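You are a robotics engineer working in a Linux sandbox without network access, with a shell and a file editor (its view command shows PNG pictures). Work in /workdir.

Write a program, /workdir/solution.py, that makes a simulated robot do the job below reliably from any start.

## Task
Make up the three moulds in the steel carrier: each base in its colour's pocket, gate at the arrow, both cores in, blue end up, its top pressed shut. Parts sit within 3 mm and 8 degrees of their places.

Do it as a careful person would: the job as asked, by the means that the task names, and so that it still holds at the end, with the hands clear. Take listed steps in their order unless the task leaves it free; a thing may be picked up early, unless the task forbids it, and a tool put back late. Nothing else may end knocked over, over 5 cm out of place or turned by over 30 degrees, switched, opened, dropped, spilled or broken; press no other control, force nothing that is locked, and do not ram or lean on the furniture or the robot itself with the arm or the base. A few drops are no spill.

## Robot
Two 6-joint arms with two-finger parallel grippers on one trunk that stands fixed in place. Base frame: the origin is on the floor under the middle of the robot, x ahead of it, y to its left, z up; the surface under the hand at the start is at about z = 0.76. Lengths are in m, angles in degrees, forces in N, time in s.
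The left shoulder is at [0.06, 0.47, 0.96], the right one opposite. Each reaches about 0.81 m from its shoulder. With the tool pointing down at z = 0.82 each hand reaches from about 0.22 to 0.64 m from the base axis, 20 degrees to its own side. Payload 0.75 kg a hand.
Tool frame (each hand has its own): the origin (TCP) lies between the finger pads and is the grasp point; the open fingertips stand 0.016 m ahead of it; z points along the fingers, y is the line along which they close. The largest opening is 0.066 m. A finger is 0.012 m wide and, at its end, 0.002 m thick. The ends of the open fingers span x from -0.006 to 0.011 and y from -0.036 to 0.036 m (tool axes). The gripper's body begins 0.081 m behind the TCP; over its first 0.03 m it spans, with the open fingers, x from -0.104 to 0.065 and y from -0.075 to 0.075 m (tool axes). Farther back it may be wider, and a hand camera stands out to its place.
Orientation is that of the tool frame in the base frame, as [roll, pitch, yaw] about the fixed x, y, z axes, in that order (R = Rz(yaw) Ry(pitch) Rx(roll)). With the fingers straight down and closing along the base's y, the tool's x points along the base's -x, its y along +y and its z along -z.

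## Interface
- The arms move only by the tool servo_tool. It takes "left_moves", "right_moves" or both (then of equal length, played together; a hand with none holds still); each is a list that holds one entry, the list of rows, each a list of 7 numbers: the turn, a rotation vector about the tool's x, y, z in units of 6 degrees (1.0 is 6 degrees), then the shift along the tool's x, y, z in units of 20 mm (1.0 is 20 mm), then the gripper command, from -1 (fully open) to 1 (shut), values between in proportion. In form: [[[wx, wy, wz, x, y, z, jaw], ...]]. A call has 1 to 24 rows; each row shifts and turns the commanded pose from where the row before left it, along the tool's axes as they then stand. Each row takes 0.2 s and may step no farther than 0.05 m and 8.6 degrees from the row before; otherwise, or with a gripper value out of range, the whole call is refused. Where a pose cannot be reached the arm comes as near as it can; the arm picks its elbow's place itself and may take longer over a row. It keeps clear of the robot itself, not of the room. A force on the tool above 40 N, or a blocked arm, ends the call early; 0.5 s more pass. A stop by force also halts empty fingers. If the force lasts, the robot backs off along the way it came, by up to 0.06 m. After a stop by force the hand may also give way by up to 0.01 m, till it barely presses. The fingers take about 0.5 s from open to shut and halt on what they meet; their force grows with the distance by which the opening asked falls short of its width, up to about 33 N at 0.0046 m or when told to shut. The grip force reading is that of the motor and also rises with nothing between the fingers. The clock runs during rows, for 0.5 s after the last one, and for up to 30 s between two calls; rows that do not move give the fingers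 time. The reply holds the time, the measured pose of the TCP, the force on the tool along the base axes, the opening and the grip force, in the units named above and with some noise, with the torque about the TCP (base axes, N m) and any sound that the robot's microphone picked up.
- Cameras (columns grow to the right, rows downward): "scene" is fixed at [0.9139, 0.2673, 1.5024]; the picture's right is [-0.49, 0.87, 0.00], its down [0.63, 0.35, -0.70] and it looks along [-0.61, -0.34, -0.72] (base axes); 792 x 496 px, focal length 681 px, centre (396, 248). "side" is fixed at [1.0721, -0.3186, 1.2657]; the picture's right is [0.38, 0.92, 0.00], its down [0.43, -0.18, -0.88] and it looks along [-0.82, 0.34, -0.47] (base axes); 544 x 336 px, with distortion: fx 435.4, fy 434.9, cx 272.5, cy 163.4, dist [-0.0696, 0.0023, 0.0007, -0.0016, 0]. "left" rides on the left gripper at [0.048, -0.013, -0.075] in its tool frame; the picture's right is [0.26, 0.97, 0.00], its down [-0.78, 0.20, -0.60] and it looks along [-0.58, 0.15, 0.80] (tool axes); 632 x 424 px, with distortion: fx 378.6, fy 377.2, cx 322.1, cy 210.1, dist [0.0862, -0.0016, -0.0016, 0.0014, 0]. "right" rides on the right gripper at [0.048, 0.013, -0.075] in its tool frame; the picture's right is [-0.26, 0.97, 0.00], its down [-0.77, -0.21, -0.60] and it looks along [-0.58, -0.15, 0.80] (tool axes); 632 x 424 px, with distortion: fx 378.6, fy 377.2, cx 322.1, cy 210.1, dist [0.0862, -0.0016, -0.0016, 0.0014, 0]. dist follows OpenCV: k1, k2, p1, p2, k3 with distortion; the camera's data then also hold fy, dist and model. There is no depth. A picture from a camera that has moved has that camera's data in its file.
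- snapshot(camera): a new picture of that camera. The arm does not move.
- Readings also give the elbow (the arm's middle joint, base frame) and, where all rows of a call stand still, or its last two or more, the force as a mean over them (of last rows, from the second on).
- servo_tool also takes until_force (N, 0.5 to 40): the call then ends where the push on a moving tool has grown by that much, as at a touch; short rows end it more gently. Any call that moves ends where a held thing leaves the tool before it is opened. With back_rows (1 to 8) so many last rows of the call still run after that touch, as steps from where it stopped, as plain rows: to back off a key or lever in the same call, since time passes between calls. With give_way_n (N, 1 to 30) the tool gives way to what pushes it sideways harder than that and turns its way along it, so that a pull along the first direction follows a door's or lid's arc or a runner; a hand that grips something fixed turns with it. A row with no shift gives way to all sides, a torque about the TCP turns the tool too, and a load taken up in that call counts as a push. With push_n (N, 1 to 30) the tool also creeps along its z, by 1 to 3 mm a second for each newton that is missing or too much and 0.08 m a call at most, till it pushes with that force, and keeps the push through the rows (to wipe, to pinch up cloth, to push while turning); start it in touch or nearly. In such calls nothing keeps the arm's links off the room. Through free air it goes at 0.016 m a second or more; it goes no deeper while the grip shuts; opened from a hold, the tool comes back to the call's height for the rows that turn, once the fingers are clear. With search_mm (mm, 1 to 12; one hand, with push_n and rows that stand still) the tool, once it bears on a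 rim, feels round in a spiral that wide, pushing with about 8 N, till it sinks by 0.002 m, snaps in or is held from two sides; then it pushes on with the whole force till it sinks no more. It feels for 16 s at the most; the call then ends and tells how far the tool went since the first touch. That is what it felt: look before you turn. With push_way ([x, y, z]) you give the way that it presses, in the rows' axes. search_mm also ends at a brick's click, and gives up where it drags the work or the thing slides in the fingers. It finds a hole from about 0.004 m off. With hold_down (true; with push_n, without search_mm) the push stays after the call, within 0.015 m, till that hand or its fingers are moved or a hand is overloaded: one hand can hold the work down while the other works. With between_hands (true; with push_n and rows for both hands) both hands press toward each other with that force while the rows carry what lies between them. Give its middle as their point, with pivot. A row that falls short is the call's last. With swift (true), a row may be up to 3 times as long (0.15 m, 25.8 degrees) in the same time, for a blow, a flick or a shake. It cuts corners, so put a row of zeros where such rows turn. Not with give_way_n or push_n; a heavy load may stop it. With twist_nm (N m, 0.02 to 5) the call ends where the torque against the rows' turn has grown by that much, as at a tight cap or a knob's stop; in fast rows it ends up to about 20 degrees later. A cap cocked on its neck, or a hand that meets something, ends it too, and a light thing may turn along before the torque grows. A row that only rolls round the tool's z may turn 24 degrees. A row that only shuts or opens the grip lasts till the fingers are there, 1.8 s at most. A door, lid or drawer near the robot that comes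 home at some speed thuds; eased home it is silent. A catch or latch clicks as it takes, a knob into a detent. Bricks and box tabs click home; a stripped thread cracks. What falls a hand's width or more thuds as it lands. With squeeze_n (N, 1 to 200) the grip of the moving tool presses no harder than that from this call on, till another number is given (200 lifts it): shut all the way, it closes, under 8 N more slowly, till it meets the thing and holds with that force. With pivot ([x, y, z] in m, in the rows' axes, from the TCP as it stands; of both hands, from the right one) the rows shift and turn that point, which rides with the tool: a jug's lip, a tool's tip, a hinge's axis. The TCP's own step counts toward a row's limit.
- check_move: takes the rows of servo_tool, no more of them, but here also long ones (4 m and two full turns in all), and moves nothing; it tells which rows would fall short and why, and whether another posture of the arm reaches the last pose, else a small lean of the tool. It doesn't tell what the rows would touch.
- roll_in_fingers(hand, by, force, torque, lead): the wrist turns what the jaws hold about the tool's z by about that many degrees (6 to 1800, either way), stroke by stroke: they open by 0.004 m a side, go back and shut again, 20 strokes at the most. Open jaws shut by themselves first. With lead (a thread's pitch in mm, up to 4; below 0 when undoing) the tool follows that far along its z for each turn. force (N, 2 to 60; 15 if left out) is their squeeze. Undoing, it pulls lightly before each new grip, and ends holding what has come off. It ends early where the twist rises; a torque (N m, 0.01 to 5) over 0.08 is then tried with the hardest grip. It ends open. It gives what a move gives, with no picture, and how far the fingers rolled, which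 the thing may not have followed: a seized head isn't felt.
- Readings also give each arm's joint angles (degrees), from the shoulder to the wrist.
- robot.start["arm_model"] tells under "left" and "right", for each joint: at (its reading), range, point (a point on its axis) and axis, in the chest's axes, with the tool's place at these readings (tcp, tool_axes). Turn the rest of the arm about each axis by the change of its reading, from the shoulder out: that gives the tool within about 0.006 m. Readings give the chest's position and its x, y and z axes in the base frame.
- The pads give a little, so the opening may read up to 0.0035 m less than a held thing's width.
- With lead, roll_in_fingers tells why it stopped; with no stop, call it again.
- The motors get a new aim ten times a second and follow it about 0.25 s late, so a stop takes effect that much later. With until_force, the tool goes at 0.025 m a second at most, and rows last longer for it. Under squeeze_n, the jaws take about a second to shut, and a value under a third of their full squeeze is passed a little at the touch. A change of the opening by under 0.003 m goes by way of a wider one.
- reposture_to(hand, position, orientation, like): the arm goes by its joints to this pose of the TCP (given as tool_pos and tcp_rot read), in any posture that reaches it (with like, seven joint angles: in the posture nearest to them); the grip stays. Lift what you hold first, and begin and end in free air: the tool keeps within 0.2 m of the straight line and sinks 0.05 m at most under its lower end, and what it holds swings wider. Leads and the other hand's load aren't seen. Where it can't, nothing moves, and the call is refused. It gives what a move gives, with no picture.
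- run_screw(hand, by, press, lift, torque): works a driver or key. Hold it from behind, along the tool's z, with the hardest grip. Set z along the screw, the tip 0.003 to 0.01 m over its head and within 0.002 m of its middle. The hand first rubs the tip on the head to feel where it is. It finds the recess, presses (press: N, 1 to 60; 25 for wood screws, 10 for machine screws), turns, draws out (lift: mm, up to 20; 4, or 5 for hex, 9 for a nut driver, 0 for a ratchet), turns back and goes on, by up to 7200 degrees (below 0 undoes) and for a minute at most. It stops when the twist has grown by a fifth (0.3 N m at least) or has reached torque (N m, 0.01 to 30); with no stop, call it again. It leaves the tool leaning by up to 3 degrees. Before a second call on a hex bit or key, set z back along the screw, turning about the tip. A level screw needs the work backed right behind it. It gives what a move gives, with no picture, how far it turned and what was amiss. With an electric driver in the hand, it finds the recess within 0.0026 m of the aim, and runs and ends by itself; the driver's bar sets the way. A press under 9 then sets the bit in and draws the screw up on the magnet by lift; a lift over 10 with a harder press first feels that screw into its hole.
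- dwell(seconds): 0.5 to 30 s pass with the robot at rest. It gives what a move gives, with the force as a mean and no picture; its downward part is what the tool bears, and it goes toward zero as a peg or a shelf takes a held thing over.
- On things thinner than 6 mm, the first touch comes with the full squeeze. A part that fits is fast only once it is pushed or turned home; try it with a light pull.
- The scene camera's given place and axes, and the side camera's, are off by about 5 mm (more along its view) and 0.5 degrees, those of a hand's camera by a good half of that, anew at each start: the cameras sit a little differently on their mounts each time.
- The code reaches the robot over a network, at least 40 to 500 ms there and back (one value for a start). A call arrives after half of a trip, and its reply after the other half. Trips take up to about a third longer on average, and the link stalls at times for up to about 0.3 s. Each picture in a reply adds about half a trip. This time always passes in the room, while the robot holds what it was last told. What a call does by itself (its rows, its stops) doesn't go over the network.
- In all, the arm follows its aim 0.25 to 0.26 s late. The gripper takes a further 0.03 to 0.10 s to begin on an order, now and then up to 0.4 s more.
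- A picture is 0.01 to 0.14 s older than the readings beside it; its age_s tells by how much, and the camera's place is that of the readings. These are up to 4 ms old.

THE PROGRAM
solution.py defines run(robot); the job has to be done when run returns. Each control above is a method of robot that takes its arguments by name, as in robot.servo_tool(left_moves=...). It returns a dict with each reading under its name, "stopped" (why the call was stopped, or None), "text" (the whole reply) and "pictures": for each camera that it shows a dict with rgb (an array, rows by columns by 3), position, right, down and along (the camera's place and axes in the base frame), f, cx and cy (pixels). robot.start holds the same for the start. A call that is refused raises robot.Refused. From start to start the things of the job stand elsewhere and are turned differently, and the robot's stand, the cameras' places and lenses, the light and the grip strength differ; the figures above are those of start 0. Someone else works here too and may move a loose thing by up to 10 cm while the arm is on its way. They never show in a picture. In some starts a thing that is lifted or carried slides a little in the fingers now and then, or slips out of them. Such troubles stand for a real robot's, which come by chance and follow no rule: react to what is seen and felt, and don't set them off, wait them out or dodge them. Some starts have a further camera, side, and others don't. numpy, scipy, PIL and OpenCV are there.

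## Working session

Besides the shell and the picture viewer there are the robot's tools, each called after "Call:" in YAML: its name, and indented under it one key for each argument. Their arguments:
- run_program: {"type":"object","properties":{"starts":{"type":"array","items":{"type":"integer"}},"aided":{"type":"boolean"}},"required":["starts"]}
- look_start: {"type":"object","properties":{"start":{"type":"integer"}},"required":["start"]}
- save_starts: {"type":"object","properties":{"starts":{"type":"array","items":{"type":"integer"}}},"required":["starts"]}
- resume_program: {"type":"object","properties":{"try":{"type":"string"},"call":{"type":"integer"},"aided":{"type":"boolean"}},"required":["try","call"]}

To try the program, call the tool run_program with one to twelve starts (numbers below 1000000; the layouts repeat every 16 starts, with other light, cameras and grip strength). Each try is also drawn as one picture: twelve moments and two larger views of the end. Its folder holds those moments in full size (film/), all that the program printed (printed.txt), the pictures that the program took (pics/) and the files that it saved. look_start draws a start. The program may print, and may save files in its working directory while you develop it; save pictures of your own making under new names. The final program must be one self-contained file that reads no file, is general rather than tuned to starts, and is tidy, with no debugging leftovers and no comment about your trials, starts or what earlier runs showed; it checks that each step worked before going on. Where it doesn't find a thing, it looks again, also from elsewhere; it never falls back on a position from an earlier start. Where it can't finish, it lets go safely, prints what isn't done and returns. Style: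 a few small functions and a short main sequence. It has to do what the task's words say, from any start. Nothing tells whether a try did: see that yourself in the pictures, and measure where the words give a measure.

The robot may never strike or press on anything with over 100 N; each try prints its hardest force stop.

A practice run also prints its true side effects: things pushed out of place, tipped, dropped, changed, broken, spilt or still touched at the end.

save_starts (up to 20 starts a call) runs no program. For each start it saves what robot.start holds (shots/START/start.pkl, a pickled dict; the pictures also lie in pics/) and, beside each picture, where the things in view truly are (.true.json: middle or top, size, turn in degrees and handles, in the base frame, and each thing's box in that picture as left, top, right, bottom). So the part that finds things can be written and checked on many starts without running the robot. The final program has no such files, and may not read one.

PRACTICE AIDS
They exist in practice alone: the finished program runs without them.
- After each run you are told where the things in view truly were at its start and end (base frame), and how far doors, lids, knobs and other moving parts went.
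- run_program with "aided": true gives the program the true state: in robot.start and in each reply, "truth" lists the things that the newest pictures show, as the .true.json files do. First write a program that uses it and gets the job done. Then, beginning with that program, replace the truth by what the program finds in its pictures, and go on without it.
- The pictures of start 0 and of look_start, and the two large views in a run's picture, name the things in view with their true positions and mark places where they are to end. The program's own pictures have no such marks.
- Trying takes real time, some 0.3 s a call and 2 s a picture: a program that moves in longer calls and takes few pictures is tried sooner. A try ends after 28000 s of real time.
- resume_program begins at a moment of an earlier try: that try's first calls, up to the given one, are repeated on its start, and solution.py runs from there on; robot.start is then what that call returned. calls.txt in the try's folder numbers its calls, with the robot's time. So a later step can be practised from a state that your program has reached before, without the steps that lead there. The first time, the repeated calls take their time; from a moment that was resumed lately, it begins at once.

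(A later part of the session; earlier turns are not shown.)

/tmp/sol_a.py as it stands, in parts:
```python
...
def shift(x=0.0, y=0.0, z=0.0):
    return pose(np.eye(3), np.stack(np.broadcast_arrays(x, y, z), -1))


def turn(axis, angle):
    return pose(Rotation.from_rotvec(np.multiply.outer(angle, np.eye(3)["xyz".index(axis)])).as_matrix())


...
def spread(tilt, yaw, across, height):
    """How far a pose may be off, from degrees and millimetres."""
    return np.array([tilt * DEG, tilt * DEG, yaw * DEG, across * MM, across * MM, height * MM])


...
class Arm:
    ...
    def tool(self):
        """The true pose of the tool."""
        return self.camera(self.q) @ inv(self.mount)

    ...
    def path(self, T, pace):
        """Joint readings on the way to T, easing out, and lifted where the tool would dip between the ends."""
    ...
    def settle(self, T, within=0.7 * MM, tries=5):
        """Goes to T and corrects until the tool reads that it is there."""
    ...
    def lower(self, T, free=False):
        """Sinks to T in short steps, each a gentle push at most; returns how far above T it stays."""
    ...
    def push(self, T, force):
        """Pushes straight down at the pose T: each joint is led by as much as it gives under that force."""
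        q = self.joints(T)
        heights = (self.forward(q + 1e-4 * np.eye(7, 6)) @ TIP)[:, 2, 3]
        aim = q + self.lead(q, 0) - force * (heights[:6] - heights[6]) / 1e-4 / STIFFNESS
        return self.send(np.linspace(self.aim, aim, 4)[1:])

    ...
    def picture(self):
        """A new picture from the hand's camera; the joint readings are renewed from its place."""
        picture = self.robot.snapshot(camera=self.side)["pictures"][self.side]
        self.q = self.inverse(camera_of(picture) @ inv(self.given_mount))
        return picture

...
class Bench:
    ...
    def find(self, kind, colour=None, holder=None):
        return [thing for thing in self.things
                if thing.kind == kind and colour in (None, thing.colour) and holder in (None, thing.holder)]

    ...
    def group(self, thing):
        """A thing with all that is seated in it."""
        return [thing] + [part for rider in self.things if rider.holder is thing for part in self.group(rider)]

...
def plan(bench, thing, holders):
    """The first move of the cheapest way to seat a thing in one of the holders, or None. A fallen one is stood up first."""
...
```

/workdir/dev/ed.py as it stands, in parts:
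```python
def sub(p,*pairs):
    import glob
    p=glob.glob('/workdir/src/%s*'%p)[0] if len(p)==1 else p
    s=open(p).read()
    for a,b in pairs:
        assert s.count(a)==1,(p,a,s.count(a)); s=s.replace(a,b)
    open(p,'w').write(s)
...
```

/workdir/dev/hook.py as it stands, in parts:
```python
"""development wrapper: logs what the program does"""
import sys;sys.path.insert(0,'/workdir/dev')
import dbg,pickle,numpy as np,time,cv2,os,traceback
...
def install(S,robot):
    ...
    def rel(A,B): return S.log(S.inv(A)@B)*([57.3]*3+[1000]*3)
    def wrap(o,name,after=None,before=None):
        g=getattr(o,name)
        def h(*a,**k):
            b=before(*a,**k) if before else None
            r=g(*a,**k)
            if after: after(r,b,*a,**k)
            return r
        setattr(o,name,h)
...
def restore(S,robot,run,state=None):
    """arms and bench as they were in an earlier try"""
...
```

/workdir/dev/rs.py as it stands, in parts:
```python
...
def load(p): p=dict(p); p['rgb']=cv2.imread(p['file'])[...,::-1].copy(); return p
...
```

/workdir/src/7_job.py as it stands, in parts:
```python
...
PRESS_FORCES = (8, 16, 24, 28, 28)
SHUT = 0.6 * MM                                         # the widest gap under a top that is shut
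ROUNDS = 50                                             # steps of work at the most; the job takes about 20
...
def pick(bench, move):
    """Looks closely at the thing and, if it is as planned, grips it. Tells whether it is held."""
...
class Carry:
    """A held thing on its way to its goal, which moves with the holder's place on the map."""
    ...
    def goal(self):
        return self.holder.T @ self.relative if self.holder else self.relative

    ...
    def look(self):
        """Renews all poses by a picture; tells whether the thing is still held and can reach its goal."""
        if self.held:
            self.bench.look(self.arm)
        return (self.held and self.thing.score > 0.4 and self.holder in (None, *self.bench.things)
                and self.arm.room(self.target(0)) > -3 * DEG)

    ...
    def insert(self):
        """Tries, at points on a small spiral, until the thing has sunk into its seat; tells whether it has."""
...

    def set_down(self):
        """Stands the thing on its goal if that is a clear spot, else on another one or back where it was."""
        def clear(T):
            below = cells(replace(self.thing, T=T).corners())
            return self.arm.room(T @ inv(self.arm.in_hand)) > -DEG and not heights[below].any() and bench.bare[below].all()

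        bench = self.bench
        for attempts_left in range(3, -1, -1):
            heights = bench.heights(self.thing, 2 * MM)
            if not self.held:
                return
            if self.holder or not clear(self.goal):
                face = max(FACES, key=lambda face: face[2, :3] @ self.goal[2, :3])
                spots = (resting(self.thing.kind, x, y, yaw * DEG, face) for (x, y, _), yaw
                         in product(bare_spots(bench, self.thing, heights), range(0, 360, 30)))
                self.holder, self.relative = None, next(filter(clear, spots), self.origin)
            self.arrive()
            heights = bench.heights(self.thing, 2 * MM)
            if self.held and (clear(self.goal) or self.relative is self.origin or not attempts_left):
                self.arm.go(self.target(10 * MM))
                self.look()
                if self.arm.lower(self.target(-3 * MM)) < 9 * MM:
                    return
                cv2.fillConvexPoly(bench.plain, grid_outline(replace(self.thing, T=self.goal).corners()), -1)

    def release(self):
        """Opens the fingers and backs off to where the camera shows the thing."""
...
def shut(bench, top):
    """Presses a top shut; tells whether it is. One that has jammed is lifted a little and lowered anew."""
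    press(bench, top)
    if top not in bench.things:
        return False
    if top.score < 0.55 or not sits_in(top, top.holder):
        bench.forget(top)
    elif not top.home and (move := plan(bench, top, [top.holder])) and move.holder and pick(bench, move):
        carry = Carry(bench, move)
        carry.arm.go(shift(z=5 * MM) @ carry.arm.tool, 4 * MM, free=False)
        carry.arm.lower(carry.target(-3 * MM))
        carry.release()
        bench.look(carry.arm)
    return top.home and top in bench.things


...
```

```bash
cd /workdir; cat dev/dbg.py | head -40; sed -n 1209,1260p runs/021_start107/log.txt | cut -c1-200; ls runs/021_start10[24]/o/state* | tr '\n' ' '; grep -n "MOVE\|PRESS" runs/021_start102/log.txt | tail -12 | cut -c1-150; grep -n "MOVE\|PRESS" runs/021_start104/log.txt | tail -12 | cut -c1-150
```

```text
import numpy as np,cv2,sys,glob,types
def load(parts='1_ 2_ 3_ 4_ 5_ 6_ 7_'.split()):
    m=types.ModuleType('sol'); sys.modules['sol']=m
    for f in sorted(glob.glob('/workdir/src/*.py')):
        if f.split('/')[-1][:2] in parts: exec(compile(open(f).read(),f,'exec'),m.__dict__)
    return m
def overlay(S,shot,things,k=1.5,blind=True):
    im=cv2.resize(shot.picture['rgb'],None,fx=k,fy=k,interpolation=cv2.INTER_CUBIC)
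    if blind: cv2.drawContours(im,[np.int32(c*k) for c in cv2.findContours(np.uint8(~shot.blind),cv2.RETR_LIST,cv2.CHAIN_APPROX_SIMPLE)[0]],-1,(90,90,0),1)
    for t in things:
        X,_,_,vis=S.outlines(shot,[t],[u for u in things if u is not t])
        if not len(X): continue
        px=(shot.project(X)+.5)*k-.5
        for p in px: cv2.circle(im,tuple(np.int32(p*16)),12,(0,255,0),-1,cv2.LINE_AA,4)
        cv2.putText(im,'%s %.2f'%(t.kind[:2],t.score),tuple(np.int32(px.mean(0))),0,.45,(255,255,0),1,cv2.LINE_AA)
    return im
def truth_things(S,tr):
    out=[]
    for t in tr:
        n=t['name'].split(); kind={'carrier':'carrier','base':'base','top':'top'}.get(n[-1]) or (n[0] if n[-1]=='core' else None)
        if kind: out.append((kind,n[0],np.array(t['centre']),t.get('yaw'),t.get('tilt')))
    return out
def compare(S,t,TT):
    c=[u for u in TT]; u=min(c,key=lambda u:np.linalg.norm(u[2]-t.middle)+0.03*((u[0] in S.CORES)!=(t.kind in S.CORES)))
    yaw=np.degrees(np.arctan2(t.T[1,0],t.T[0,0])); per=180 if t.kind in S.CORES else 360; dy=(yaw-(u[3] or 0)+per/2)%per-per/2
    tilt=np.degrees(np.arccos(np.clip(t.T[2,2],-1,1)))
    return u,(t.middle-u[2])*1000,dy,tilt
1379     jaw 55.8 -> 55.4 F0
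1381     go l z86.5 err [ 0.  -1.3 -0.5] 0.4 F [-0.9 -0.1 -3.2] w55.4 
1382     go l z100.9 err [-0.7  0.6 -0.7] 0.2 F [-8.5  7.6 -0.3] w66.0 
1382   look 217 cast 0.85[ 0.1 -0.4 -0.2] babr 0.91[ 0.4 -0.7 -0.2] brbl 0.95[ 0.4 -0.7 -0.2] nabl 0.96[ 0.4 -0.7 -0.2] tobr 0.96[ 0.7 -0.7  0.2]
1382 SEARCH [] 0.340 -0.100 0.19
1392     go l z220.0 err [ 0.2  0.6  0.4] 0.5 F [ 4.5 -3.   1.3] w66.0 
1396     go r z190.0 err [-0.9  0.9 -0.3] 0.3 F [-4.7 -5.6 -1.9] w66.0 
1396   look 218 cast 0.90[ 0.2 -0.1 -0. ]
1396 SEARCH [] 0.340 0.000 0.19
1401     go r z220.0 err [-2.9 -0.6 -0.3] 0.9 F [ 4.3  3.8  2.2] w66.0 
1405     go l z190.0 err [ 0.3  0.4 -1. ] 0.3 F [-5.8  9.  -2.6] w66.0 
1405   look 219 cast 0.97[-0.1  0.   0.1]
1405 SEARCH [] 0.340 0.100 0.19
1407     go l z190.0 err [-0.3 -0.1 -0.8] 0.3 F [ 5.7 -6.5  0.5] w66.0 
1407   look 220 cast 0.93[ 0.2  0.1  0.3]
1407 NO MOVE
1416     go l z109.1 err [ 2.2 -1.8  0.8] 0.4 F [-4.7  5.1  0.3] w66.0 
1416   look 221 cast 0.96[-0.1  0.2 -0.2] babr 0.96[-0.1  0.3 -0.1] brbl 0.95[-0.1  0.3 -0.1] nabl 0.96[-0.1  0.3 -0.1] tobr 0.96[-0.1  0.3  0. ]
1417     jaw 0.0 -> 0.0 F17
1418     go l z75.0 err [ 1.  -0.3  0.7] 0.1 F [ 0.6 -2.   2.9] w0.0 
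1419     go l z69.0 err [ 0.6 -0.   0.9] 0.2 F [ 1.5 -1.5  1.4] w0.0 contact
1421     push 8 tip [ 401.8   81.9   52.1] moved [-0.  -0.  -0.  -0.3  0.1  1.3] F [ 2.6 -0.8 12.7] M [-0.3  0.7 -0.3] dq [-0.1 -0.6  0.1 -0.   0.3  0. ]
1422     push 16 tip [ 401.8   81.8   52. ] moved [ 0.2 -0.1 -0.   0.1  0.1  0.1] F [ 4.  -2.7 18.4] M [-0.3  0.   0. ] dq [ 0.   0.4  0.6 -0.2  0.4  0.2]
1423     push 24 tip [ 401.8   81.9   51.9] moved [ 0.2  0.2 -0.  -0.1  0.1  0.1] F [ 8.4 -6.1 25.5] M [-0.6  1.4 -0.1] dq [ 0.   1.5  0.8 -0.3  1.   0.2]
1424     push 28 tip [ 401.6   82.    51.8] moved [ 0.  -0.  -0.  -0.1  0.2  0.1] F [ 7.  -7.  28.3] M [-1.6 -0.3 -0.1] dq [ 0.1  2.   1.  -0.3  1.1  0.3]
1425     push 28 tip [ 401.5   82.    51.8] moved [ 0.  -0.  -0.   0.   0.1 -0. ] F [ 4.1 -6.2 28.6] M [-2.  -0.5 -0.1] dq [ 0.1  2.   0.9 -0.3  1.1  0.3]
1427     go l z109.0 err [ 0.1  1.3 -1.1] 0.4 F [-0.9  1.2 -3.8] w0.0 
1428     jaw 66.0 -> 66.1 F0
1428   look 222 cast 0.95[-0.3  0.1  0. ] babr 0.96[-0.5  0.2  0. ] brbl 0.95[-0.5  0.2  0. ] nabl 0.96[-0.5  0.3  0. ] tobr 0.97[-0.5  0.2  0.1]
1428   PRESS top brown False gap 1.22  0.97 [-0.   0.   0.   0.2  0.6  1. ] TRUE tilt 0 yaw -92.0 z 43 rel [ 1.  0.] est [ 0.5 -0.2] z 43.5
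1443     go l z111.5 err [ 0.5  0.7  0.6] 0.1 F [-5.5  5.7 -0.3] w66.1 
1443   look 223 cast 0.94[ 0.2  0.2 -0. ] babr 0.99[ 0.1  0.2 -0. ] brbl 0.95[ 0.1  0.2 -0. ] nabl 0.96[ 0.1  0.1 -0. ] tobr 0.99[-0.1  0.2 -0.1]
1443     identify top/br [ 404.3   81.7   43.3] y-92 t0 s0.99 in brown same
1445     go l z78.4 err [-0.9  0.3 -0.7] 0.2 F [ 6.8 -8.  -0.2] w55.5 
1445   look 224 cast 0.95[ 0.  -0.1 -0.1] babr 0.97[ 0.  -0.2 -0.1] brbl 0.95[ 0.  -0.2 -0.1] nabl 0.96[ 0.  -0.2 -0.1] tobr 0.97[ 0.  -0.2 -0. ]
1447     go l z71.7 err [-0.6  0.5  0.1] 0.3 F [ 0.4 -1.2  2.3] w55.5 
1448     go l z65.7 err [ 0.4  0.5 -1.4] 0.3 F [-1.2 -0.4  3.3] w55.5 
1449     go l z58.3 err [ 0.8 -0.5  0.7] 0.3 F [ 2.1 -2.2  1.8] w55.5 
1450     go l z56.3 err [ 0.6  0.3 -0.5] 0.2 F [-0.9  0.2  1.6] w55.5 
1451     jaw 0.0 -> 45.5 F21
1451   picked
1453     go l z60.6 err [-0.2  0.3 -2.3] 0.5 F [-2.9  1.  -6.2] w45.5 contact
1454     go l z52.3 err [ 0.8 -0.5  3.1] 0.2 F [ 0.4 -0.8 14.2] w45.5 contact
1455     go l z51.6 err [ 0.9 -0.4  3.7] 0.1 F [ 2.5 -2.6 13.4] w45.5 contact
1456     jaw 55.8 -> 55.9 F0
1458     go l z85.6 err [ 0.  -0.1 -2.2] 0.3 F [-2.   0.7 -3.7] w55.9 
1459     go l z98.2 err [-1.   0.3 -0.4] 0.2 F [-8.1  7.1 -0.9] w65.8 
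1459   look 225 cast 0.89[ 0.1 -0.4  0. ] babr 0.92[ 0.2 -0.6  0.1] brbl 0.95[ 0.2 -0.6  0. ] nabl 0.96[ 0.2 -0.6  0.1] tobr 0.97[ 0.5 -0.6  0.5]
1459 SEARCH [] 0.340 -0.100 0.19
1469     go l z220.0 err [ 0.  -0.   0.9] 0.6 F [ 4.4 -3.5  0.4] w65.8 
1472     go r z190.0 err [ 0.6  0.4 -0. ] 0.8 F [-4.7 -7.5 -1.9] w66.0 
1472   look 226 cast 0.98[-0.2  0.2 -0.2]
runs/021_start102/o/state020.pkl runs/021_start102/o/state030.pkl runs/021_start102/o/state050.pkl runs/021_start102/o/state063.pkl runs/021_start102/o/state073.pkl runs/021_start102/o/state080.pkl runs/021_start102/o/state091.pkl runs/021_start102/o/state097.pkl runs/021_start102/o/state108.pkl runs/021_start102/o/state114.pkl runs/021_start102/o/state125.pkl runs/021_start102/o/state131.pkl runs/021_start102/o/state143.pkl runs/021_start102/o/state153.pkl runs/021_start102/o/state173.pkl runs/021_start102/o/state179.pkl runs/021_start102/o/state187.pkl runs/021_start102/o/state196.pkl runs/021_start102/o/state204.pkl runs/021_start102/o/state212.pkl runs/021_start102/o/state220.pkl runs/021_start104/o/state021.pkl runs/021_start104/o/state033.pkl runs/021_start104/o/state044.pkl runs/021_start104/o/state055.pkl runs/021_start104/o/state065.pkl runs/021_start104/o/state075.pkl runs/021_start104/o/state083.pkl runs/021_start104/o/state089.pkl runs/021_start104/o/state097.pkl runs/021_start104/o/state103.pkl runs/021_start104/o/state112.pkl runs/021_start104/o/state118.pkl runs/021_start104/o/state128.pkl runs/021_start104/o/state138.pkl runs/021_start104/o/state149.pkl runs/021_start104/o/state155.pkl runs/021_start104/o/state163.pkl runs/021_start104/o/state172.pkl runs/021_start104/o/state180.pkl runs/021_start104/o/state188.pkl 1026:1183 NO MOVE
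1040:1210   PRESS top brown True gap 0.14  0.98 [ 0.   0.  -0.2  0.2 -0.1  0.1] TRUE tilt 0 yaw -85.0 z 42 rel [ 0.  0.] est [-0.1 -0.2] z 42.5
1057:1244   PRESS top purple False gap 1.77  0.96 [ 0.1  0.   0.9  0.3 -0.   0.9] TRUE tilt 0 yaw -83.0 z 43 rel [ 1.  0.] est [ 0.  -0.3] z 43.4
1090:1309   PRESS top pink True gap 0.15  1.00 [ 0.   0.   0.   0.  -0.2  0.1] TRUE tilt 0 yaw -84.0 z 42 rel [ 0.  0.] est [-0.2 -0.1] z 42.2
1091:1309 NO MOVE
1108:1343   PRESS top purple False gap 1.32  1.00 [ 0.   0.   0.4  0.2 -0.1  0.7] TRUE tilt 0 yaw -82.0 z 43 rel [ 0.  0.] est [-0.  -0.2] z 43.8
1138:1405 NO MOVE
1156:1433   PRESS top purple False gap 1.59  0.97 [ 0.   0.   0.3  0.1  0.4  0.9] TRUE tilt 0 yaw -82.0 z 43 rel [ 0.  0.] est [ 0.4 -0. ] z 43.5
1192:1495 NO MOVE
1208:1521   PRESS top purple False gap 1.40  0.96 [ 0.   0.   0.3  0.1  0.4  1. ] TRUE tilt 0 yaw -82.0 z 43 rel [ 0.  0.] est [ 0.4 -0.1] z 43.2
1238:1574 NO MOVE
1255:1601   PRESS top purple True gap 0.16  1.00 [-0.  -0.   0.   0.2  0.   0.5] TRUE tilt 0 yaw -83.0 z 42 rel [ 0.  0.] est [ 0.  -0.2] z 42.9
824: 908 MOVE right top/pi [ 425.7 -232.8   10.2] y-15 t0 s0.73 -> spot [ 332.   26.] cost 2.43 tilt 0 0 w46 q [  61.  -23.   42.    0.   70. -151.] c
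859: 957 MOVE left top/pi [ 334.1   28.1   10.4] y120 t0 s1.00 -> pink [ 441.7  210.1] cost 1.01 tilt 0 0 w46 q [-33. -46.  79.  -2.  56. -32.] cpu 0.
904:1019 NO MOVE
918:1045   PRESS top brown True gap 0.04  0.99 [ 0.   0.1 -0.2 -0.1 -0.2 -0.1] TRUE tilt 0 yaw -89.0 z 42 rel [ 0.  0.] est [-0.2  0.1] z 42.1
932:1063   PRESS top purple False gap 1.30  0.99 [-0.  -0.   0.2 -0.  -0.   0.4] TRUE tilt 0 yaw -89.0 z 43 rel [ 0.  0.] est [-0.  0.] z 42.9
966:1106   PRESS top pink True gap -0.22  0.99 [ 0.   0.  -0.  -0.  -0.2  0.2] TRUE tilt 0 yaw -89.0 z 42 rel [ 0.  0.] est [-0.2  0. ] z 41.9
967:1106 NO MOVE
981:1124   PRESS top purple False gap 1.22  0.99 [-0.1 -0.  -0.  -0.   0.3  0.5] TRUE tilt 0 yaw -89.0 z 43 rel [ 0.  0.] est [ 0.3  0.1] z 42.8
1013:1172 NO MOVE
1027:1196   PRESS top purple False gap 1.32  0.99 [-0.1 -0.   0.   0.3 -0.   0.7] TRUE tilt 0 yaw -89.0 z 43 rel [ 0.  0.] est [ 0.  -0.3] z 42.7
1058:1243 NO MOVE
1072:1266   PRESS top purple True gap 0.18  0.99 [-0.  -0.  -0.1  0.1 -0.2 -0. ] TRUE tilt 0 yaw -89.0 z 42 rel [ 0.  0.] est [-0.2 -0.1] z 41.7
```

```bash
cd /workdir; cat > dev/x2.py <<'EOF'
import sys;sys.path.insert(0,'/workdir/dev')
import hook,dbg,numpy as np
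def go(robot,run,colour,offs,state=None,force=20):
    S=dbg.load(); st=hook.install(S,robot); B=hook.restore(S,robot,run,state)
    MM,DEG=S.MM,S.DEG
    def tr(name):
        T=st['truth']; T=T['things'] if isinstance(T,dict) else T
        return [(t['name'][-4:],t['centre'],t['tilt'],t['yaw']) for t in T if name in t['name']]
    B.arms[1].aim_known=B.arms[0].aim_known=False
    top=B.find('top',colour)[0]; base=top.holder
    for _ in range(3):
        move=S.plan(B,top,[base])
        if S.pick(B,move): break
    arm=move.arm; top=arm.held; G=arm.tool; F=base.T@S.shift(z=36*MM)
    for dx,dy,yaw in offs:
        T=F@S.shift(dx*MM,dy*MM)@S.turn('z',yaw*DEG)@S.inv(F)@G
        arm.go(S.shift(z=5*MM)@arm.tool,4*MM,free=False)
        arm.settle(S.shift(z=4*MM)@T,.4*MM,2)
        up=S.rel(F,arm.tool@S.inv(G)@F)
        arm.go(T,4*MM,free=False)
        arm.push(T,force/2);arm.push(T,force)
        arm.picture(); print((dx,dy,yaw),'up',up[2:],'down',S.rel(F,arm.tool@S.inv(G)@F),'F%.0f'%arm.force[2],tr(colour)[-1])
        if 0.7995<max(t[1][2] for t in tr(colour))<0.8025: break
EOF
cat > solution.py <<'EOF'
import sys;sys.path.insert(0,'/workdir/dev')
import x2
def run(robot): x2.go(robot,'021_start107','brown',[(0,0,0),(0,1,0),(1,0,0),(0,0,1.5),(0,0,-1.5),(-1,0,0),(0,-1,0),(0,-2,0),(-2,0,0),(-1.5,-1.5,0)])
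EOF
```

```text
(no output)
```

Call:
resume_program:
  try: "021_start107"
  call: 991
  aided: true

```text
start 107: the program ran to its end; ended at 1513 s after 20 calls; force stops 0; side effects: mc brown top is still touched; picture: runs/022_start107/film.png
truly, at the start (base frame, m): steel mould carrier middle [0.411, 0.083, 0.767], turned -92.0 degrees; pink mould base middle [0.311, 0.181, 0.774], turned -1.0 degrees; broad blue-tipped core middle [0.469, -0.093, 0.776], turned -104.0 degrees; narrow blue-tipped core middle [0.386, -0.075, 0.781], turned -90.0 degrees; brown mould base middle [0.275, 0.057, 0.774], turned -92.0 degrees; broad blue-tipped core middle [0.426, -0.115, 0.781], turned -90.0 degrees; narrow blue-tipped core middle [0.386, -0.115, 0.781], turned -90.0 degrees; purple mould base middle [0.322, 0.282, 0.774], turned -64.0 degrees; broad blue-tipped core middle [0.47, -0.221, 0.776], turned 145.0 degrees; narrow blue-tipped core middle [0.419, -0.191, 0.766], turned 161.0 degrees; pink mould top middle [0.29, -0.202, 0.77], turned 145.0 degrees; brown mould top middle [0.287, -0.014, 0.77], turned -76.0 degrees; purple mould top middle [0.288, -0.107, 0.77], turned -106.0 degrees; wax ring middle [0.546, 0.081, 0.767], turned -82.0 degrees; wax ring middle [0.541, 0.04, 0.767], turned -104.0 degrees; talc tin lid middle [0.545, 0.2, 0.778], turned -90.0 degrees
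truly, at the end (base frame, m): steel mould carrier middle [0.411, 0.083, 0.767], turned -92.0 degrees; pink mould base middle [0.409, 0.157, 0.78], turned -92.0 degrees; broad blue-tipped core middle [0.415, 0.158, 0.79], turned -91.0 degrees; narrow blue-tipped core middle [0.394, 0.158, 0.79], turned 88.0 degrees; brown mould base middle [0.407, 0.082, 0.78], turned -92.0 degrees; broad blue-tipped core middle [0.41, 0.008, 0.79], turned -92.0 degrees; narrow blue-tipped core middle [0.389, 0.009, 0.79], turned -91.0 degrees; purple mould base middle [0.404, 0.009, 0.78], turned -92.0 degrees; broad blue-tipped core middle [0.413, 0.082, 0.79], turned -92.0 degrees; pink mould top middle [0.409, 0.157, 0.802], turned -92.0 degrees; brown mould top middle [0.407, 0.082, 0.802], turned -92.0 degrees; purple mould top middle [0.404, 0.009, 0.802], turned -92.0 degrees; wax ring middle [0.546, 0.081, 0.767], turned -82.0 degrees; wax ring middle [0.541, 0.04, 0.767], turned -104.0 degrees; steel ring tray middle [0.55, 0.03, 0.768], turned -88.0 degrees; talc tin lid middle [0.545, 0.2, 0.778], turned -90.0 degrees
truly, parts that move: power switch turns from 0 (shut) to 90 (open) degrees: 90 at the start, 90 to 90 on the way, 90 at the end; emergency stop slides from 0 (shut) to 7 (open) mm: 0 at the start, 0 to 0 on the way, 0 at the end; zero key slides from 0 (shut) to 2 (open) mm: -0 at the start, -0 to -0 on the way, -0 at the end; bench scale tare button slides from 0 (shut) to 2 (open) mm: -0 at the start, -0 to -0 on the way, -0 at the end
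(0, 0, 0) up [-0.   0.6  0.5  4.6] down [-0.  -0.1  0.   0.3 -0.3 -2.1] F15 (' top', [0.407, 0.082, 0.802], 0, -92.0)
```

```bash
cd /workdir; cat runs/022_start107/log.txt | cut -c1-220; cat solution.py
```

```text
1495     go l z111.4 err [-1.4  1.3 -1.3] 0.4 F [-7.9  9.  -1.2] w66.3 
1495   look 1 cast 0.96[-0.1  0.1 -0.4] babr 0.98[-0.1  0.1 -0.4] brbl 0.95[-0.1  0.1 -0.4] nabl 0.96[-0.1  0.1 -0.4] tobr 0.99[-0.1  0.1 -0.3]
1495     identify top/br [ 404.8   81.2   43.1] y-92 t0 s0.99 in brown same
1497     go l z78.1 err [ 1.1 -0.3  0. ] 0.1 F [ 6.6 -8.2 -0.7] w56.1 
1497   look 2 cast 0.94[-0.3  0.2  0.2] babr 0.96[-0.3  0.1  0.2] brbl 0.95[-0.3  0.1  0.2] nabl 0.96[-0.3  0.1  0.2] tobr 0.97[-0.2  0.1  0.3]
1498     go l z72.1 err [ 0.3 -0.9  2.9] 0.5 F [ 6.8 -8.4 -2.1] w56.1 
1499     go l z69.0 err [-0.2  0.3 -0.4] 0.1 F [-0.6  0.6  2.1] w56.1 
1500     go l z62.6 err [ 0.3 -0.1  0.7] 0.3 F [ 2.  -2.9  2.5] w56.1 
1502     go l z57.3 err [-0.5  1.1 -1.8] 0.1 F [-3.3  3.7  1.3] w56.1 
1503     go l z56.4 err [-1.   2.1 -2.1] 0.5 F [-5.1  5.3  0.1] w56.1 
1504     go l z56.4 err [ 0.2  0.6  0.4] 0.1 F [-0.7  0.1 -3.7] w56.1 
1505     jaw 0.0 -> 45.6 F21
1505   picked
1506     go l z62.8 err [ 0.2 -0.4 -1.1] 0.1 F [ 0.4 -0.4 -5.2] w45.6 contact
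1507     go l z61.8 err [ 0.3 -0.3  0.6] 0.1 F [-1.4  2.1 -4.8] w45.6 
1508     go l z61.8 err [ 0.4 -0.6  0.6] 0.1 F [-4.2  3.6  0.9] w45.6 
1510     go l z57.8 err [-0.2  0.4 -0.7] 0.3 F [ 0.9 -0.9  2.3] w45.6 contact
1511     push 10.0 tip [ 405.4   82.3   39.4] moved [-0.1  0.1 -0.   0.  -0.   1.2] F [ 6.1 -5.6  9.6] M [ 0.7  0.7  0. ] dq [-0.  -0.6  0.4 -0.2  0.1 -0. ]
1512     push 20 tip [ 405.1   82.6   39.4] moved [-0.3  0.2 -0.  -0.3 -0.4  0. ] F [ 6.6 -8.  15.2] M [ 0.7 -0.6 -0.1] dq [-0.   0.9  0.4 -0.3  0.8 -0.1]
import sys;sys.path.insert(0,'/workdir/dev')
import x2
def run(robot): x2.go(robot,'021_start107','brown',[(0,0,0),(0,1,0),(1,0,0),(0,0,1.5),(0,0,-1.5),(-1,0,0),(0,-1,0),(0,-2,0),(-2,0,0),(-1.5,-1.5,0)])
```

```bash
cd /workdir; cat > solution.py <<'EOF'
import sys;sys.path.insert(0,'/workdir/dev')
import x2
def run(robot): x2.go(robot,'021_start107','brown',[(0,3,0),(0,1.5,0),(3,0,0),(-3,0,0),(0,-3,0),(0,0,3),(0,0,-3),(0,-1.5,0),(1.5,-1,0),(-1.5,-1,0),(0,-.5,0)])
EOF
```

```text
(no output)
```

Call:
resume_program:
  try: "021_start107"
  call: 991
  aided: true

```text
start 107: the program ran to its end; ended at 1510 s after 18 calls; force stops 0; side effects: mc brown top is still touched; picture: runs/023_start107/film.png
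truly, at the start (base frame, m): steel mould carrier middle [0.411, 0.083, 0.767], turned -92.0 degrees; pink mould base middle [0.311, 0.181, 0.774], turned -1.0 degrees; broad blue-tipped core middle [0.469, -0.093, 0.776], turned -104.0 degrees; narrow blue-tipped core middle [0.386, -0.075, 0.781], turned -90.0 degrees; brown mould base middle [0.275, 0.057, 0.774], turned -92.0 degrees; broad blue-tipped core middle [0.426, -0.115, 0.781], turned -90.0 degrees; narrow blue-tipped core middle [0.386, -0.115, 0.781], turned -90.0 degrees; purple mould base middle [0.322, 0.282, 0.774], turned -64.0 degrees; broad blue-tipped core middle [0.47, -0.221, 0.776], turned 145.0 degrees; narrow blue-tipped core middle [0.419, -0.191, 0.766], turned 161.0 degrees; pink mould top middle [0.29, -0.202, 0.77], turned 145.0 degrees; brown mould top middle [0.287, -0.014, 0.77], turned -76.0 degrees; purple mould top middle [0.288, -0.107, 0.77], turned -106.0 degrees; wax ring middle [0.546, 0.081, 0.767], turned -82.0 degrees; wax ring middle [0.541, 0.04, 0.767], turned -104.0 degrees; talc tin lid middle [0.545, 0.2, 0.778], turned -90.0 degrees
truly, at the end (base frame, m): steel mould carrier middle [0.411, 0.083, 0.767], turned -92.0 degrees; pink mould base middle [0.409, 0.157, 0.78], turned -92.0 degrees; brown mould base middle [0.407, 0.083, 0.78], turned -92.0 degrees; purple mould base middle [0.404, 0.009, 0.78], turned -92.0 degrees; pink mould top middle [0.409, 0.157, 0.802], turned -92.0 degrees; brown mould top middle [0.407, 0.083, 0.802], turned -92.0 degrees; purple mould top middle [0.404, 0.009, 0.802], turned -92.0 degrees; wax ring middle [0.546, 0.081, 0.767], turned -82.0 degrees; wax ring middle [0.541, 0.04, 0.767], turned -104.0 degrees; steel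 ring tray middle [0.55, 0.03, 0.768], turned -88.0 degrees; talc tin lid middle [0.545, 0.2, 0.778], turned -90.0 degrees; talc tin middle [0.545, 0.2, 0.771], turned -90.0 degrees; core stand middle [0.404, -0.116, 0.767], turned -90.0 degrees; scrap wax tub middle [0.7, 0.21, 0.787], turned -95.0 degrees; rubber stamp middle [0.54, -0.34, 0.796], turned -84.0 degrees; bench scale middle [0.62, -0.17, 0.769], turned -90.0 degrees
truly, parts that move: power switch turns from 0 (shut) to 90 (open) degrees: 90 at the start, 90 to 90 on the way, 90 at the end; emergency stop slides from 0 (shut) to 7 (open) mm: 0 at the start, 0 to 0 on the way, 0 at the end; zero key slides from 0 (shut) to 2 (open) mm: -0 at the start, -0 to -0 on the way, -0 at the end; heat key slides from 0 (shut) to 2 (open) mm: -0 at the start, -0 to -0 on the way, -0 at the end; bench scale tare button slides from 0 (shut) to 2 (open) mm: -0 at the start, -0 to -0 on the way, -0 at the end; time minus key slides from 0 (shut) to 2 (open) mm: -0 at the start, -0 to -0 on the way, -0 at the end; fan key slides from 0 (shut) to 2 (open) mm: -0 at the start, -0 to -0 on the way, -0 at the end
(0, 3, 0) up [-0.  -0.8  1.7  1.5] down [-0.5  0.2  0.  -0.   0.7 -1.2] F16 (' top', [0.407, 0.083, 0.802], 0, -92.0)
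```

```bash
cd /workdir; cat runs/023_start107/log.txt | tail -9 | cut -c1-220; for f in runs/021_start*/log.txt; do echo $f; grep -E "PLACED top.* in |PRESS top" $f | sed -E 's/.*(PLACED top\/..|PRESS top [a-z]+ [A-Za-z]+).*TRUE tilt ([0-9]+) yaw ([-0-9.]+) z ([0-9]+).*/\1 z\4/' | tr '\n' ';'; echo; done
```

```text
1502     go l z57.7 err [-0.1  0.4  0.7] 0.1 F [ 1.7 -2.2  2.8] w55.9 
1503     jaw 0.0 -> 45.5 F21
1503   picked
1504     go l z63.1 err [-1.3  1.8 -2.9] 0.6 F [ 0.5  1.6 -4.8] w45.5 contact
1505     go l z62.1 err [-2.2  1.6 -1.9] 0.6 F [-8.3  8.   1.6] w45.5 
1506     go l z62.1 err [-1.2  0.8 -2.5] 0.4 F [-4.5  3.7  1.3] w45.5 
1507     go l z58.1 err [-1.3  0.6  0.3] 0.4 F [-11.2  10.1   3.9] w45.5 contact
1508     push 10.0 tip [ 405.1   82.6   40.4] moved [ 0.  -0.1 -0.  -0.9  0.   1.5] F [ 0.7 -3.   9.3] M [-0.5 -0.1  0.1] dq [ 0.  -0.4  0.3  0.  -0.3 -0.1]
1509     push 20 tip [ 405.    82.6   40.2] moved [-0.1  0.1 -0.  -0.2 -0.1  0.2] F [ 3.  -3.1 15.9] M [-0.4 -1.9  0.2] dq [ 0.1  0.8  0.7 -0.2  0.1 -0. ]
runs/021_start100/log.txt
PLACED top/br z43;PLACED top/pu z43;PLACED top/pi z43;PRESS top brown True z42;PRESS top purple False z43;PRESS top pink True z42;PRESS top purple True z42;
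runs/021_start101/log.txt
PLACED top/pu z42;PLACED top/pi z42;PLACED top/br z42;PRESS top purple True z42;PRESS top pink True z42;PRESS top brown True z42;
runs/021_start102/log.txt
PLACED top/br z42;PLACED top/pu z43;PLACED top/pi z42;PRESS top brown True z42;PRESS top purple False z43;PRESS top pink True z42;PRESS top purple False z43;PRESS top purple False z43;PRESS top purple False z43;PRESS top purple True z42;
runs/021_start103/log.txt
PLACED top/br z42;PLACED top/pu z42;PLACED top/pi z42;PRESS top brown True z42;PRESS top purple True z42;PRESS top pink True z42;
runs/021_start104/log.txt
PLACED top/br z43;PLACED top/pu z43;PLACED top/pi z43;PRESS top brown True z42;PRESS top purple False z43;PRESS top pink True z42;PRESS top purple False z43;PRESS top purple False z43;PRESS top purple True z42;
runs/021_start105/log.txt
PLACED top/br z43;PLACED top/pu z43;PLACED top/pi z42;PRESS top brown False z43;PRESS top purple True z42;PRESS top pink True z42;PRESS top brown True z42;
runs/021_start106/log.txt
PLACED top/br z42;PLACED top/pu z42;PLACED top/pi z42;PRESS top brown True z42;PRESS top purple True z42;PRESS top pink True z42;
runs/021_start107/log.txt
PLACED top/br z43;PLACED top/pu z42;PLACED top/pi z42;PRESS top brown False z43;PRESS top purple True z42;PRESS top pink True z42;PRESS top brown False z43;PRESS top brown False z43;PRESS top brown False z43;PRESS top brown False z43;PRESS top brown False z43;PRESS top brown False z43;
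runs/021_start98/log.txt
PLACED top/br z42;PLACED top/pi z42;PLACED top/pu z42;PRESS top brown True z42;PRESS top pink True z42;PRESS top purple True z42;
runs/021_start99/log.txt
PLACED top/br z42;PLACED top/pi z43;PLACED top/pu z42;PRESS top brown True z42;PRESS top pink False z43;PRESS top purple True z42;PRESS top pink True z42;
```

```bash
cd /workdir; cat > dev/nomove.py <<'EOF'
import sys,re
for run in sys.argv[1:]:
    calls=[l.split() for l in open(f'runs/{run}/calls.txt') if l[0].isdigit()]
    n=0
    for l in open(f'runs/{run}/log.txt'):
        m=re.match(r'\s*(\d+)\s+look (\d+)',l)
        if m: n=int(m.group(2))
        if 'NO MOVE' in l:
            t=int(l.split()[0]); c=[c for c in calls if float(c[1])<t+1.5 and c[3]=='snapshot'][-1]
            print(run,'t',t,'state',n,'call',c[:2])
        if 'PRESS top' in l: print('     ',l[:45])
EOF
python3 dev/nomove.py 021_start100 021_start102 021_start104 021_start105 021_start99 021_start107
```

```text
021_start100 t 850 state 157 call ['602', '850.7']
       869   PRESS top brown True gap 0.01  0.97 [-
       897   PRESS top purple False gap 1.22  0.99 
       931   PRESS top pink True gap 0.31  1.00 [-0
021_start100 t 931 state 166 call ['660', '931.8']
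       947   PRESS top purple True gap 0.14  1.00 [
021_start102 t 1183 state 187 call ['739', '1183.5']
      1210   PRESS top brown True gap 0.14  0.98 [ 
      1244   PRESS top purple False gap 1.77  0.96 
      1309   PRESS top pink True gap 0.15  1.00 [ 0
021_start102 t 1309 state 196 call ['803', '1310.1']
      1343   PRESS top purple False gap 1.32  1.00 
021_start102 t 1405 state 204 call ['848', '1405.8']
      1433   PRESS top purple False gap 1.59  0.97 
021_start102 t 1495 state 212 call ['897', '1496.0']
      1521   PRESS top purple False gap 1.40  0.96 
021_start102 t 1574 state 220 call ['938', '1574.8']
      1601   PRESS top purple True gap 0.16  1.00 [
021_start104 t 1019 state 163 call ['658', '1019.5']
      1045   PRESS top brown True gap 0.04  0.99 [ 
      1063   PRESS top purple False gap 1.30  0.99 
      1106   PRESS top pink True gap -0.22  0.99 [ 
021_start104 t 1106 state 172 call ['716', '1106.3']
      1124   PRESS top purple False gap 1.22  0.99 
021_start104 t 1172 state 180 call ['756', '1173.1']
      1196   PRESS top purple False gap 1.32  0.99 
021_start104 t 1243 state 188 call ['796', '1243.4']
      1266   PRESS top purple True gap 0.18  0.99 [
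021_start105 t 1226 state 195 call ['768', '1226.8']
      1246   PRESS top brown False gap 1.31  0.97 [
      1289   PRESS top purple True gap 0.22  0.97 [
      1306   PRESS top pink True gap 0.05  0.97 [-0
021_start105 t 1306 state 204 call ['823', '1306.8']
      1323   PRESS top brown True gap 0.53  0.97 [-
021_start99 t 942 state 169 call ['669', '942.2']
       958   PRESS top brown True gap 0.37  0.98 [ 
       975   PRESS top pink False gap 1.36  0.99 [-
      1023   PRESS top purple True gap 0.05  0.99 [
021_start99 t 1023 state 178 call ['726', '1023.2']
      1041   PRESS top pink True gap 0.25  0.99 [ 0
021_start107 t 911 state 171 call ['677', '911.0']
       932   PRESS top brown False gap 1.32  0.97 [
       998   PRESS top purple True gap 0.11  0.99 [
      1025   PRESS top pink True gap 0.11  0.98 [-0
021_start107 t 1025 state 180 call ['744', '1026.0']
      1040   PRESS top brown False gap 1.52  0.97 [
021_start107 t 1111 state 188 call ['787', '1111.4']
      1132   PRESS top brown False gap 1.32  0.97 [
021_start107 t 1182 state 196 call ['828', '1182.5']
      1203   PRESS top brown False gap 1.32  0.97 [
021_start107 t 1255 state 204 call ['868', '1255.8']
      1275   PRESS top brown False gap 1.21  0.97 [
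021_start107 t 1331 state 212 call ['908', '1331.2']
      1352   PRESS top brown False gap 1.23  0.97 [
021_start107 t 1407 state 220 call ['949', '1407.8']
      1428   PRESS top brown False gap 1.22  0.97 [
```

```bash
cd /workdir; cat dev/ed.py; python3 - <<'EOF'
import sys; sys.path.insert(0,'dev')
from ed import *
sub('7',('SHUT = 0.6 * MM                                         # the widest','SHUT = 0.85 * MM                                        # the widest'),
('''    def set_down(self):
''','''    def work_in(self):
        """Lifts a jammed top a little and pushes it down anew, several times and each time slightly otherwise."""
        arm = self.arm
        for _ in range(5):
            nudge = exp(CHANCE.normal(0, spread(0, 0.6, 0.5, 0)))
            target = self.goal @ nudge @ inv(arm.in_hand)
            arm.go(shift(z=4 * MM) @ arm.tool, 4 * MM, free=False)
            arm.settle(shift(z=5 * MM) @ target, 0.4 * MM, 2)
            arm.go(shift(z=MM) @ target, 4 * MM, free=False)
            if not (self.held and arm.push(target, 10) and arm.push(target, 20)):
                break

    def set_down(self):
'''),
('''"""Presses a top shut; tells whether it is. One that has jammed is lifted a little and lowered anew."""''','''"""Presses a top shut; tells whether it is. One that has jammed is gripped and worked in."""'''),
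('''        carry.arm.go(shift(z=5 * MM) @ carry.arm.tool, 4 * MM, free=False)
        carry.arm.lower(carry.target(-3 * MM))
''','''        carry.work_in()
'''))
EOF
cat > dev/x3.py <<'EOF'
import sys;sys.path.insert(0,'/workdir/dev')
import hook,dbg,numpy as np
def go(robot,run,state,colour,seed=0):
    S=dbg.load(); st=hook.install(S,robot); B=hook.restore(S,robot,run,state)
    MM,DEG=S.MM,S.DEG; S.CHANCE=np.random.default_rng(seed)
    def tr():
        T=st['truth']; T=T['things'] if isinstance(T,dict) else T
        return [(t['centre'][2],t['tilt'],t['yaw']) for t in T if colour in t['name']]
    B.arms[1].aim_known=B.arms[0].aim_known=False
    top=B.find('top',colour)[0]; base=top.holder
    for _ in range(3):
        move=S.plan(B,top,[base])
        if S.pick(B,move): break
    arm=move.arm; G=arm.tool; c=S.Carry(B,move); F=c.goal@S.shift(z=10*MM); print('start',tr(),S.rel(c.goal,top.T))
    def after(r,b,a,T,f):
        if f==20: a.picture(); print('aim',S.rel(F,T@S.inv(G)@F)[2:],'got',S.rel(F,a.tool@S.inv(G)@F),'F%.0f'%a.force[2],tr())
    S.wrap(S.Arm,'push',after)
    c.work_in(); c.release(); B.look(arm); print('end',tr(),top in B.things,top.score)
EOF
cat > solution.py <<'EOF'
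import sys;sys.path.insert(0,'/workdir/dev')
import x3
def run(robot): x3.go(robot,'021_start102',204,'purple')
EOF
```

```text
def sub(p,*pairs):
    import glob
    p=glob.glob('/workdir/src/%s*'%p)[0] if len(p)==1 else p
    s=open(p).read()
    for a,b in pairs:
        assert s.count(a)==1,(p,a,s.count(a)); s=s.replace(a,b)
    open(p,'w').write(s)
def swap(p,first,nxt,new):
    """replace from the line starting with first up to the one starting with nxt"""
    import glob
    p=glob.glob('/workdir/src/%s*'%p)[0] if len(p)==1 else p
    s=open(p).read(); i=s.index(first); j=s.index(nxt,i+1) if nxt else len(s)
    open(p,'w').write(s[:i]+new+s[j:])
```

Call:
resume_program:
  try: "021_start102"
  call: 848
  aided: true

```text
start 102: the program ran to its end; ended at 1482 s after 51 calls; force stops 0; side effects: none; picture: runs/024_start102/film.png
truly, at the start (base frame, m): steel mould carrier middle [0.45, 0.081, 0.767], turned -85.0 degrees; pink mould base middle [0.335, 0.168, 0.774], turned -95.0 degrees; broad blue-tipped core middle [0.476, -0.075, 0.781], turned -90.0 degrees; narrow blue-tipped core middle [0.396, -0.08, 0.776], turned 153.0 degrees; brown mould base middle [0.325, 0.072, 0.774], turned -94.0 degrees; broad blue-tipped core middle [0.513, -0.126, 0.776], turned 27.0 degrees; narrow blue-tipped core middle [0.436, -0.115, 0.781], turned -90.0 degrees; purple mould base middle [0.431, 0.307, 0.774], turned -73.0 degrees; broad blue-tipped core middle [0.489, -0.239, 0.776], turned -118.0 degrees; narrow blue-tipped core middle [0.38, -0.179, 0.776], turned 54.0 degrees; pink mould top middle [0.351, -0.261, 0.77], turned -88.0 degrees; brown mould top middle [0.323, -0.012, 0.77], turned -76.0 degrees; purple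 mould top middle [0.313, -0.096, 0.77], turned -92.0 degrees; core stand middle [0.456, -0.115, 0.767], turned -90.0 degrees; bench scale tare button middle [0.584, -0.225, 0.779], slid to -0.0 (shut 0.0, open 0.002); rubber stamp middle [0.59, -0.34, 0.796], turned -84.0 degrees
truly, at the end (base frame, m): steel mould carrier middle [0.45, 0.08, 0.767], turned -85.0 degrees; pink mould base middle [0.439, 0.154, 0.78], turned -85.0 degrees; broad blue-tipped core middle [0.458, 0.006, 0.79], turned -84.0 degrees; narrow blue-tipped core middle [0.431, 0.08, 0.79], turned 95.0 degrees; brown mould base middle [0.446, 0.081, 0.78], turned -85.0 degrees; broad blue-tipped core middle [0.452, 0.081, 0.79], turned -84.0 degrees; narrow blue-tipped core middle [0.437, 0.004, 0.79], turned -84.0 degrees; purple mould base middle [0.452, 0.006, 0.78], turned -85.0 degrees; broad blue-tipped core middle [0.445, 0.154, 0.79], turned -85.0 degrees; narrow blue-tipped core middle [0.424, 0.153, 0.79], turned 95.0 degrees; pink mould top middle [0.439, 0.154, 0.802], turned -84.0 degrees; brown mould top middle [0.446, 0.081, 0.802], turned -85.0 degrees; purple mould top middle [0.452, 0.006, 0.802], turned -83.0 degrees; core stand middle [0.455, -0.116, 0.767], turned -90.0 degrees; wax ring middle [0.591, 0.04, 0.767], turned -104.0 degrees; steel ring tray middle [0.6, 0.03, 0.768], turned -88.0 degrees
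truly, parts that move: bench scale tare button slides from 0 (shut) to 2 (open) mm: -0 at the start, -0 to -0 on the way, -0 at the end; power switch turns from 0 (shut) to 90 (open) degrees: 90 at the start, 90 to 90 on the way, 90 at the end; emergency stop slides from 0 (shut) to 7 (open) mm: 0 at the start, 0 to 0 on the way, 0 at the end
start [(0.78, 0, -85.0), (0.803, 0, -83.0)] [ 0.  -0.1  0.1  0.1  0.5  0.8]
aim [ 0.3  0.  -0.8 -0.8] got [-1.3  1.5 -0.3  1.2 -0.3 -0. ] F16 [(0.781, 1, -85.0), (0.803, 1, -83.0)]
aim [-0.5 -0.7 -0.8 -0.8] got [-1.3  1.2 -1.6  1.  -0.8 -1.9] F16 [(0.78, 0, -85.0), (0.802, 0, -84.0)]
aim [-0.8 -0.4 -0.8 -0.8] got [-1.2  1.2 -1.5  1.5 -0.9 -1.9] F14 [(0.781, 0, -85.0), (0.802, 1, -84.0)]
aim [-0.2  0.6 -0.8 -0.8] got [-1.4  1.4 -0.9  1.3 -1.2 -1.6] F15 [(0.781, 1, -85.0), (0.802, 1, -83.0)]
aim [-0.5 -0.5 -0.7 -0.8] got [-1.4  1.2 -0.9  0.9 -1.2 -2.1] F15 [(0.781, 0, -85.0), (0.802, 1, -83.0)]
end [(0.78, 0, -85.0), (0.802, 0, -83.0)] True 0.9970020740718547
```

```bash
cd /workdir; cut -c1-200 runs/024_start102/log.txt | tail -42
```

```text
1424     go r z76.0 err [-0.4  0.8 -3.1] 0.3 F [ 9.6 13.4 -1.6] w55.9 
1424   look 2 cast 0.97[-0.5 -0.4  1.3] bapu 0.99[-0.7 -0.4  1.4] nabl 0.95[-0.7 -0.4  1.4] brbl 0.94[-0.7 -0.4  1.4] topu 0.99[-0.7 -0.4  1.5]
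1426     go r z74.6 err [ 0.1 -0.5 -2. ] 0.3 F [ 9.1 13.9 -1.5] w55.9 
1427     go r z66.6 err [-0.  -0.   1.5] 0.3 F [ 0.1 -0.5  1.5] w55.9 
1429     go r z62.0 err [-0.7 -1.3 -1. ] 0.4 F [-6.9 -9.6  1.3] w55.9 
1430     go r z55.6 err [-0.4  0.7  1.7] 0.2 F [-0.5 -0.5  3. ] w55.9 
1432     jaw 0.0 -> 45.4 F23
1432   picked
1433     go r z60.7 err [-0.3  0.1 -3.5] 0.1 F [ 4.9  6.7 -3.3] w45.4 contact
1434     go r z60.9 err [-0.   0.2 -2.1] 0.1 F [ 6.9  9.3 -3.9] w45.4 
1436     go r z60.9 err [ 0.2  0.2 -1.5] 0.1 F [ 8.3 12.  -4.4] w45.4 
1437     go r z56.9 err [-0.   0.1 -0. ] 0.3 F [ 2.1  4.5  8.5] w45.4 contact
1438     push 10 tip [ 450.4    6.3   41.7] moved [ 0.3 -0.4  0.3 -0.3  0.3 -0.1] F [ 5.6  3.3  9.6] M [-0.3 -5.3  2.1] dq [ 0.2 -0.1  0.5  1.2  0.6  0.5]
1440     push 20 tip [ 450.     5.4   41.6] moved [ 0.9 -1.   1.  -0.2  1.  -0.1] F [ 11.8  10.4  16.4] M [-1.2 -5.2  2.2] dq [ 0.7  1.5  0.9  1.6  1.6  0.7]
1442     go r z60.8 err [-3.4  1.7 -0.1] 1.0 F [ 8.8  8.5 -2.8] w45.3 contact
1443     go r z60.9 err [-1.  -1.2 -2.5] 0.5 F [-4.7 -6.5 -0.3] w45.3 
1445     go r z60.9 err [-1.1 -0.7 -2.3] 0.2 F [-0.9 -0.3 -4.7] w45.3 
1446     go r z56.9 err [ 0.1  0.9  1.7] 0.3 F [ 0.6  0.8  4.1] w45.3 contact
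1447     push 10 tip [ 449.2    6.    40.8] moved [ 0.3 -1.3  1.1 -2.1  1.8  2.1] F [ 8.1  6.4  7.3] M [-0.4 -0.4 -0.4] dq [ 0.3 -0.2  0.5  0.7  0.3 -0. ]
1449     push 20 tip [ 449.1    5.2   40.1] moved [ 0.5 -0.5  0.5 -0.2  0.9  0.6] F [ 12.    8.   15.5] M [-1.6 -5.4 -0.3] dq [ 0.6  1.4  0.8  1.9  1.4  0.1]
1451     go r z59.0 err [-2.7  1.9  1.2] 1.5 F [ 6.8  4.1 -2.6] w45.3 contact
1452     go r z60.9 err [-1.1  0.1 -1. ] 0.5 F [ -8.1 -10.8  -0.3] w45.3 
1453     go r z60.9 err [-0.9  0.1 -1.7] 0.3 F [-4.  -4.3  0.7] w45.3 
1455     go r z56.9 err [-0.1  0.2  0.7] 0.1 F [ 1.6  1.1  2.2] w45.3 contact
1456     push 10 tip [ 449.7    6.    40.5] moved [ 0.6 -0.7  0.8 -1.2  1.   1.7] F [ 6.9  5.7  6.6] M [ 0.9 -1.9  0.3] dq [ 0.3  0.2 -0.3  0.9  1.2 -0.1]
1458     push 20 tip [ 449.2    5.    40.1] moved [ 0.3 -0.8  0.2 -0.5  1.   0.1] F [ 11.    6.5  14. ] M [ 0.  -5.8  2.1] dq [ 0.6  1.5  0.5  1.9  1.7  0.5]
1460     go r z59.0 err [-2.4  1.  -0.7] 1.1 F [ 4.1  1.4 -3.8] w45.4 contact
1461     go r z60.9 err [-0.4 -0.1  1. ] 0.2 F [-3.1 -5.1  1.6] w45.5 
1462     go r z60.9 err [-0.5  0.1  0.3] 0.2 F [-5.6 -8.3  0.1] w45.5 
1464     go r z56.9 err [ 0.2  0.8  1.9] 0.2 F [-7.9 -8.9  1.5] w45.5 contact
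1465     push 10 tip [ 450.     5.9   40.6] moved [ 0.5 -0.7  0.9 -1.6  0.6  2.7] F [ 11.6  10.4  10.5] M [-1.   0.2 -0.6] dq [ 0.3 -0.3  0.6  0.8  0.6 -0.2]
1467     push 20 tip [ 449.2    4.9   40. ] moved [ 0.6 -0.9  0.1 -0.8  1.1  0.2] F [ 18.5  17.7  14.7] M [-2.1 -3.1  1.9] dq [ 0.7  1.4  0.9  1.5  1.6  0.5]
1469     go r z59.2 err [-2.8  2.3  1.2] 1.2 F [ 2.3 -0.5 -3.7] w45.3 contact
1470     go r z60.9 err [-0.5 -1.1 -0.6] 0.2 F [ -8.4 -11.9  -0.3] w45.4 
1471     go r z60.9 err [-0.4 -0.6 -0.7] 0.2 F [ -8.9 -12.   -0.1] w45.4 
1473     go r z56.9 err [-0.8 -0.5 -1.5] 0.2 F [-8.  -9.9  2.2] w45.5 contact
1474     push 10 tip [ 450.     6.1   39.8] moved [ 0.8 -0.6  0.5  0.1  0.4  0.4] F [  9.5  10.4   9.5] M [-1.5 -3.5 -0.1] dq [ 0.3 -0.1  0.   1.   1.   0.1]
1476     push 20 tip [ 449.1    5.6   39.8] moved [ 0.6 -0.9  0.2 -0.7  0.6 -0.3] F [ 11.8   8.9  14.8] M [-0.2 -5.   2.6] dq [ 0.7  1.4  0.7  1.7  1.6  0.8]
1477     jaw 55.8 -> 55.2 F0
1479     go r z61.0 err [ 0.9  1.4  3.4] 0.5 F [ 0.3  1.  -3.4] w55.6 
1481     go r z85.0 err [ 0.  -0.8 -0.6] 0.2 F [-10.8 -12.1  -0.5] w66.0 
1481   look 3 cast 0.87[-0.2 -0.3  0.4] bapu 0.98[-0.9 -0.6 -0.2] nabl 0.95[-0.9 -0.5 -0.2] brbl 0.94[-0.9 -0.7 -0.1] topu 1.00[-1.  -0.7 -0.3]
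```

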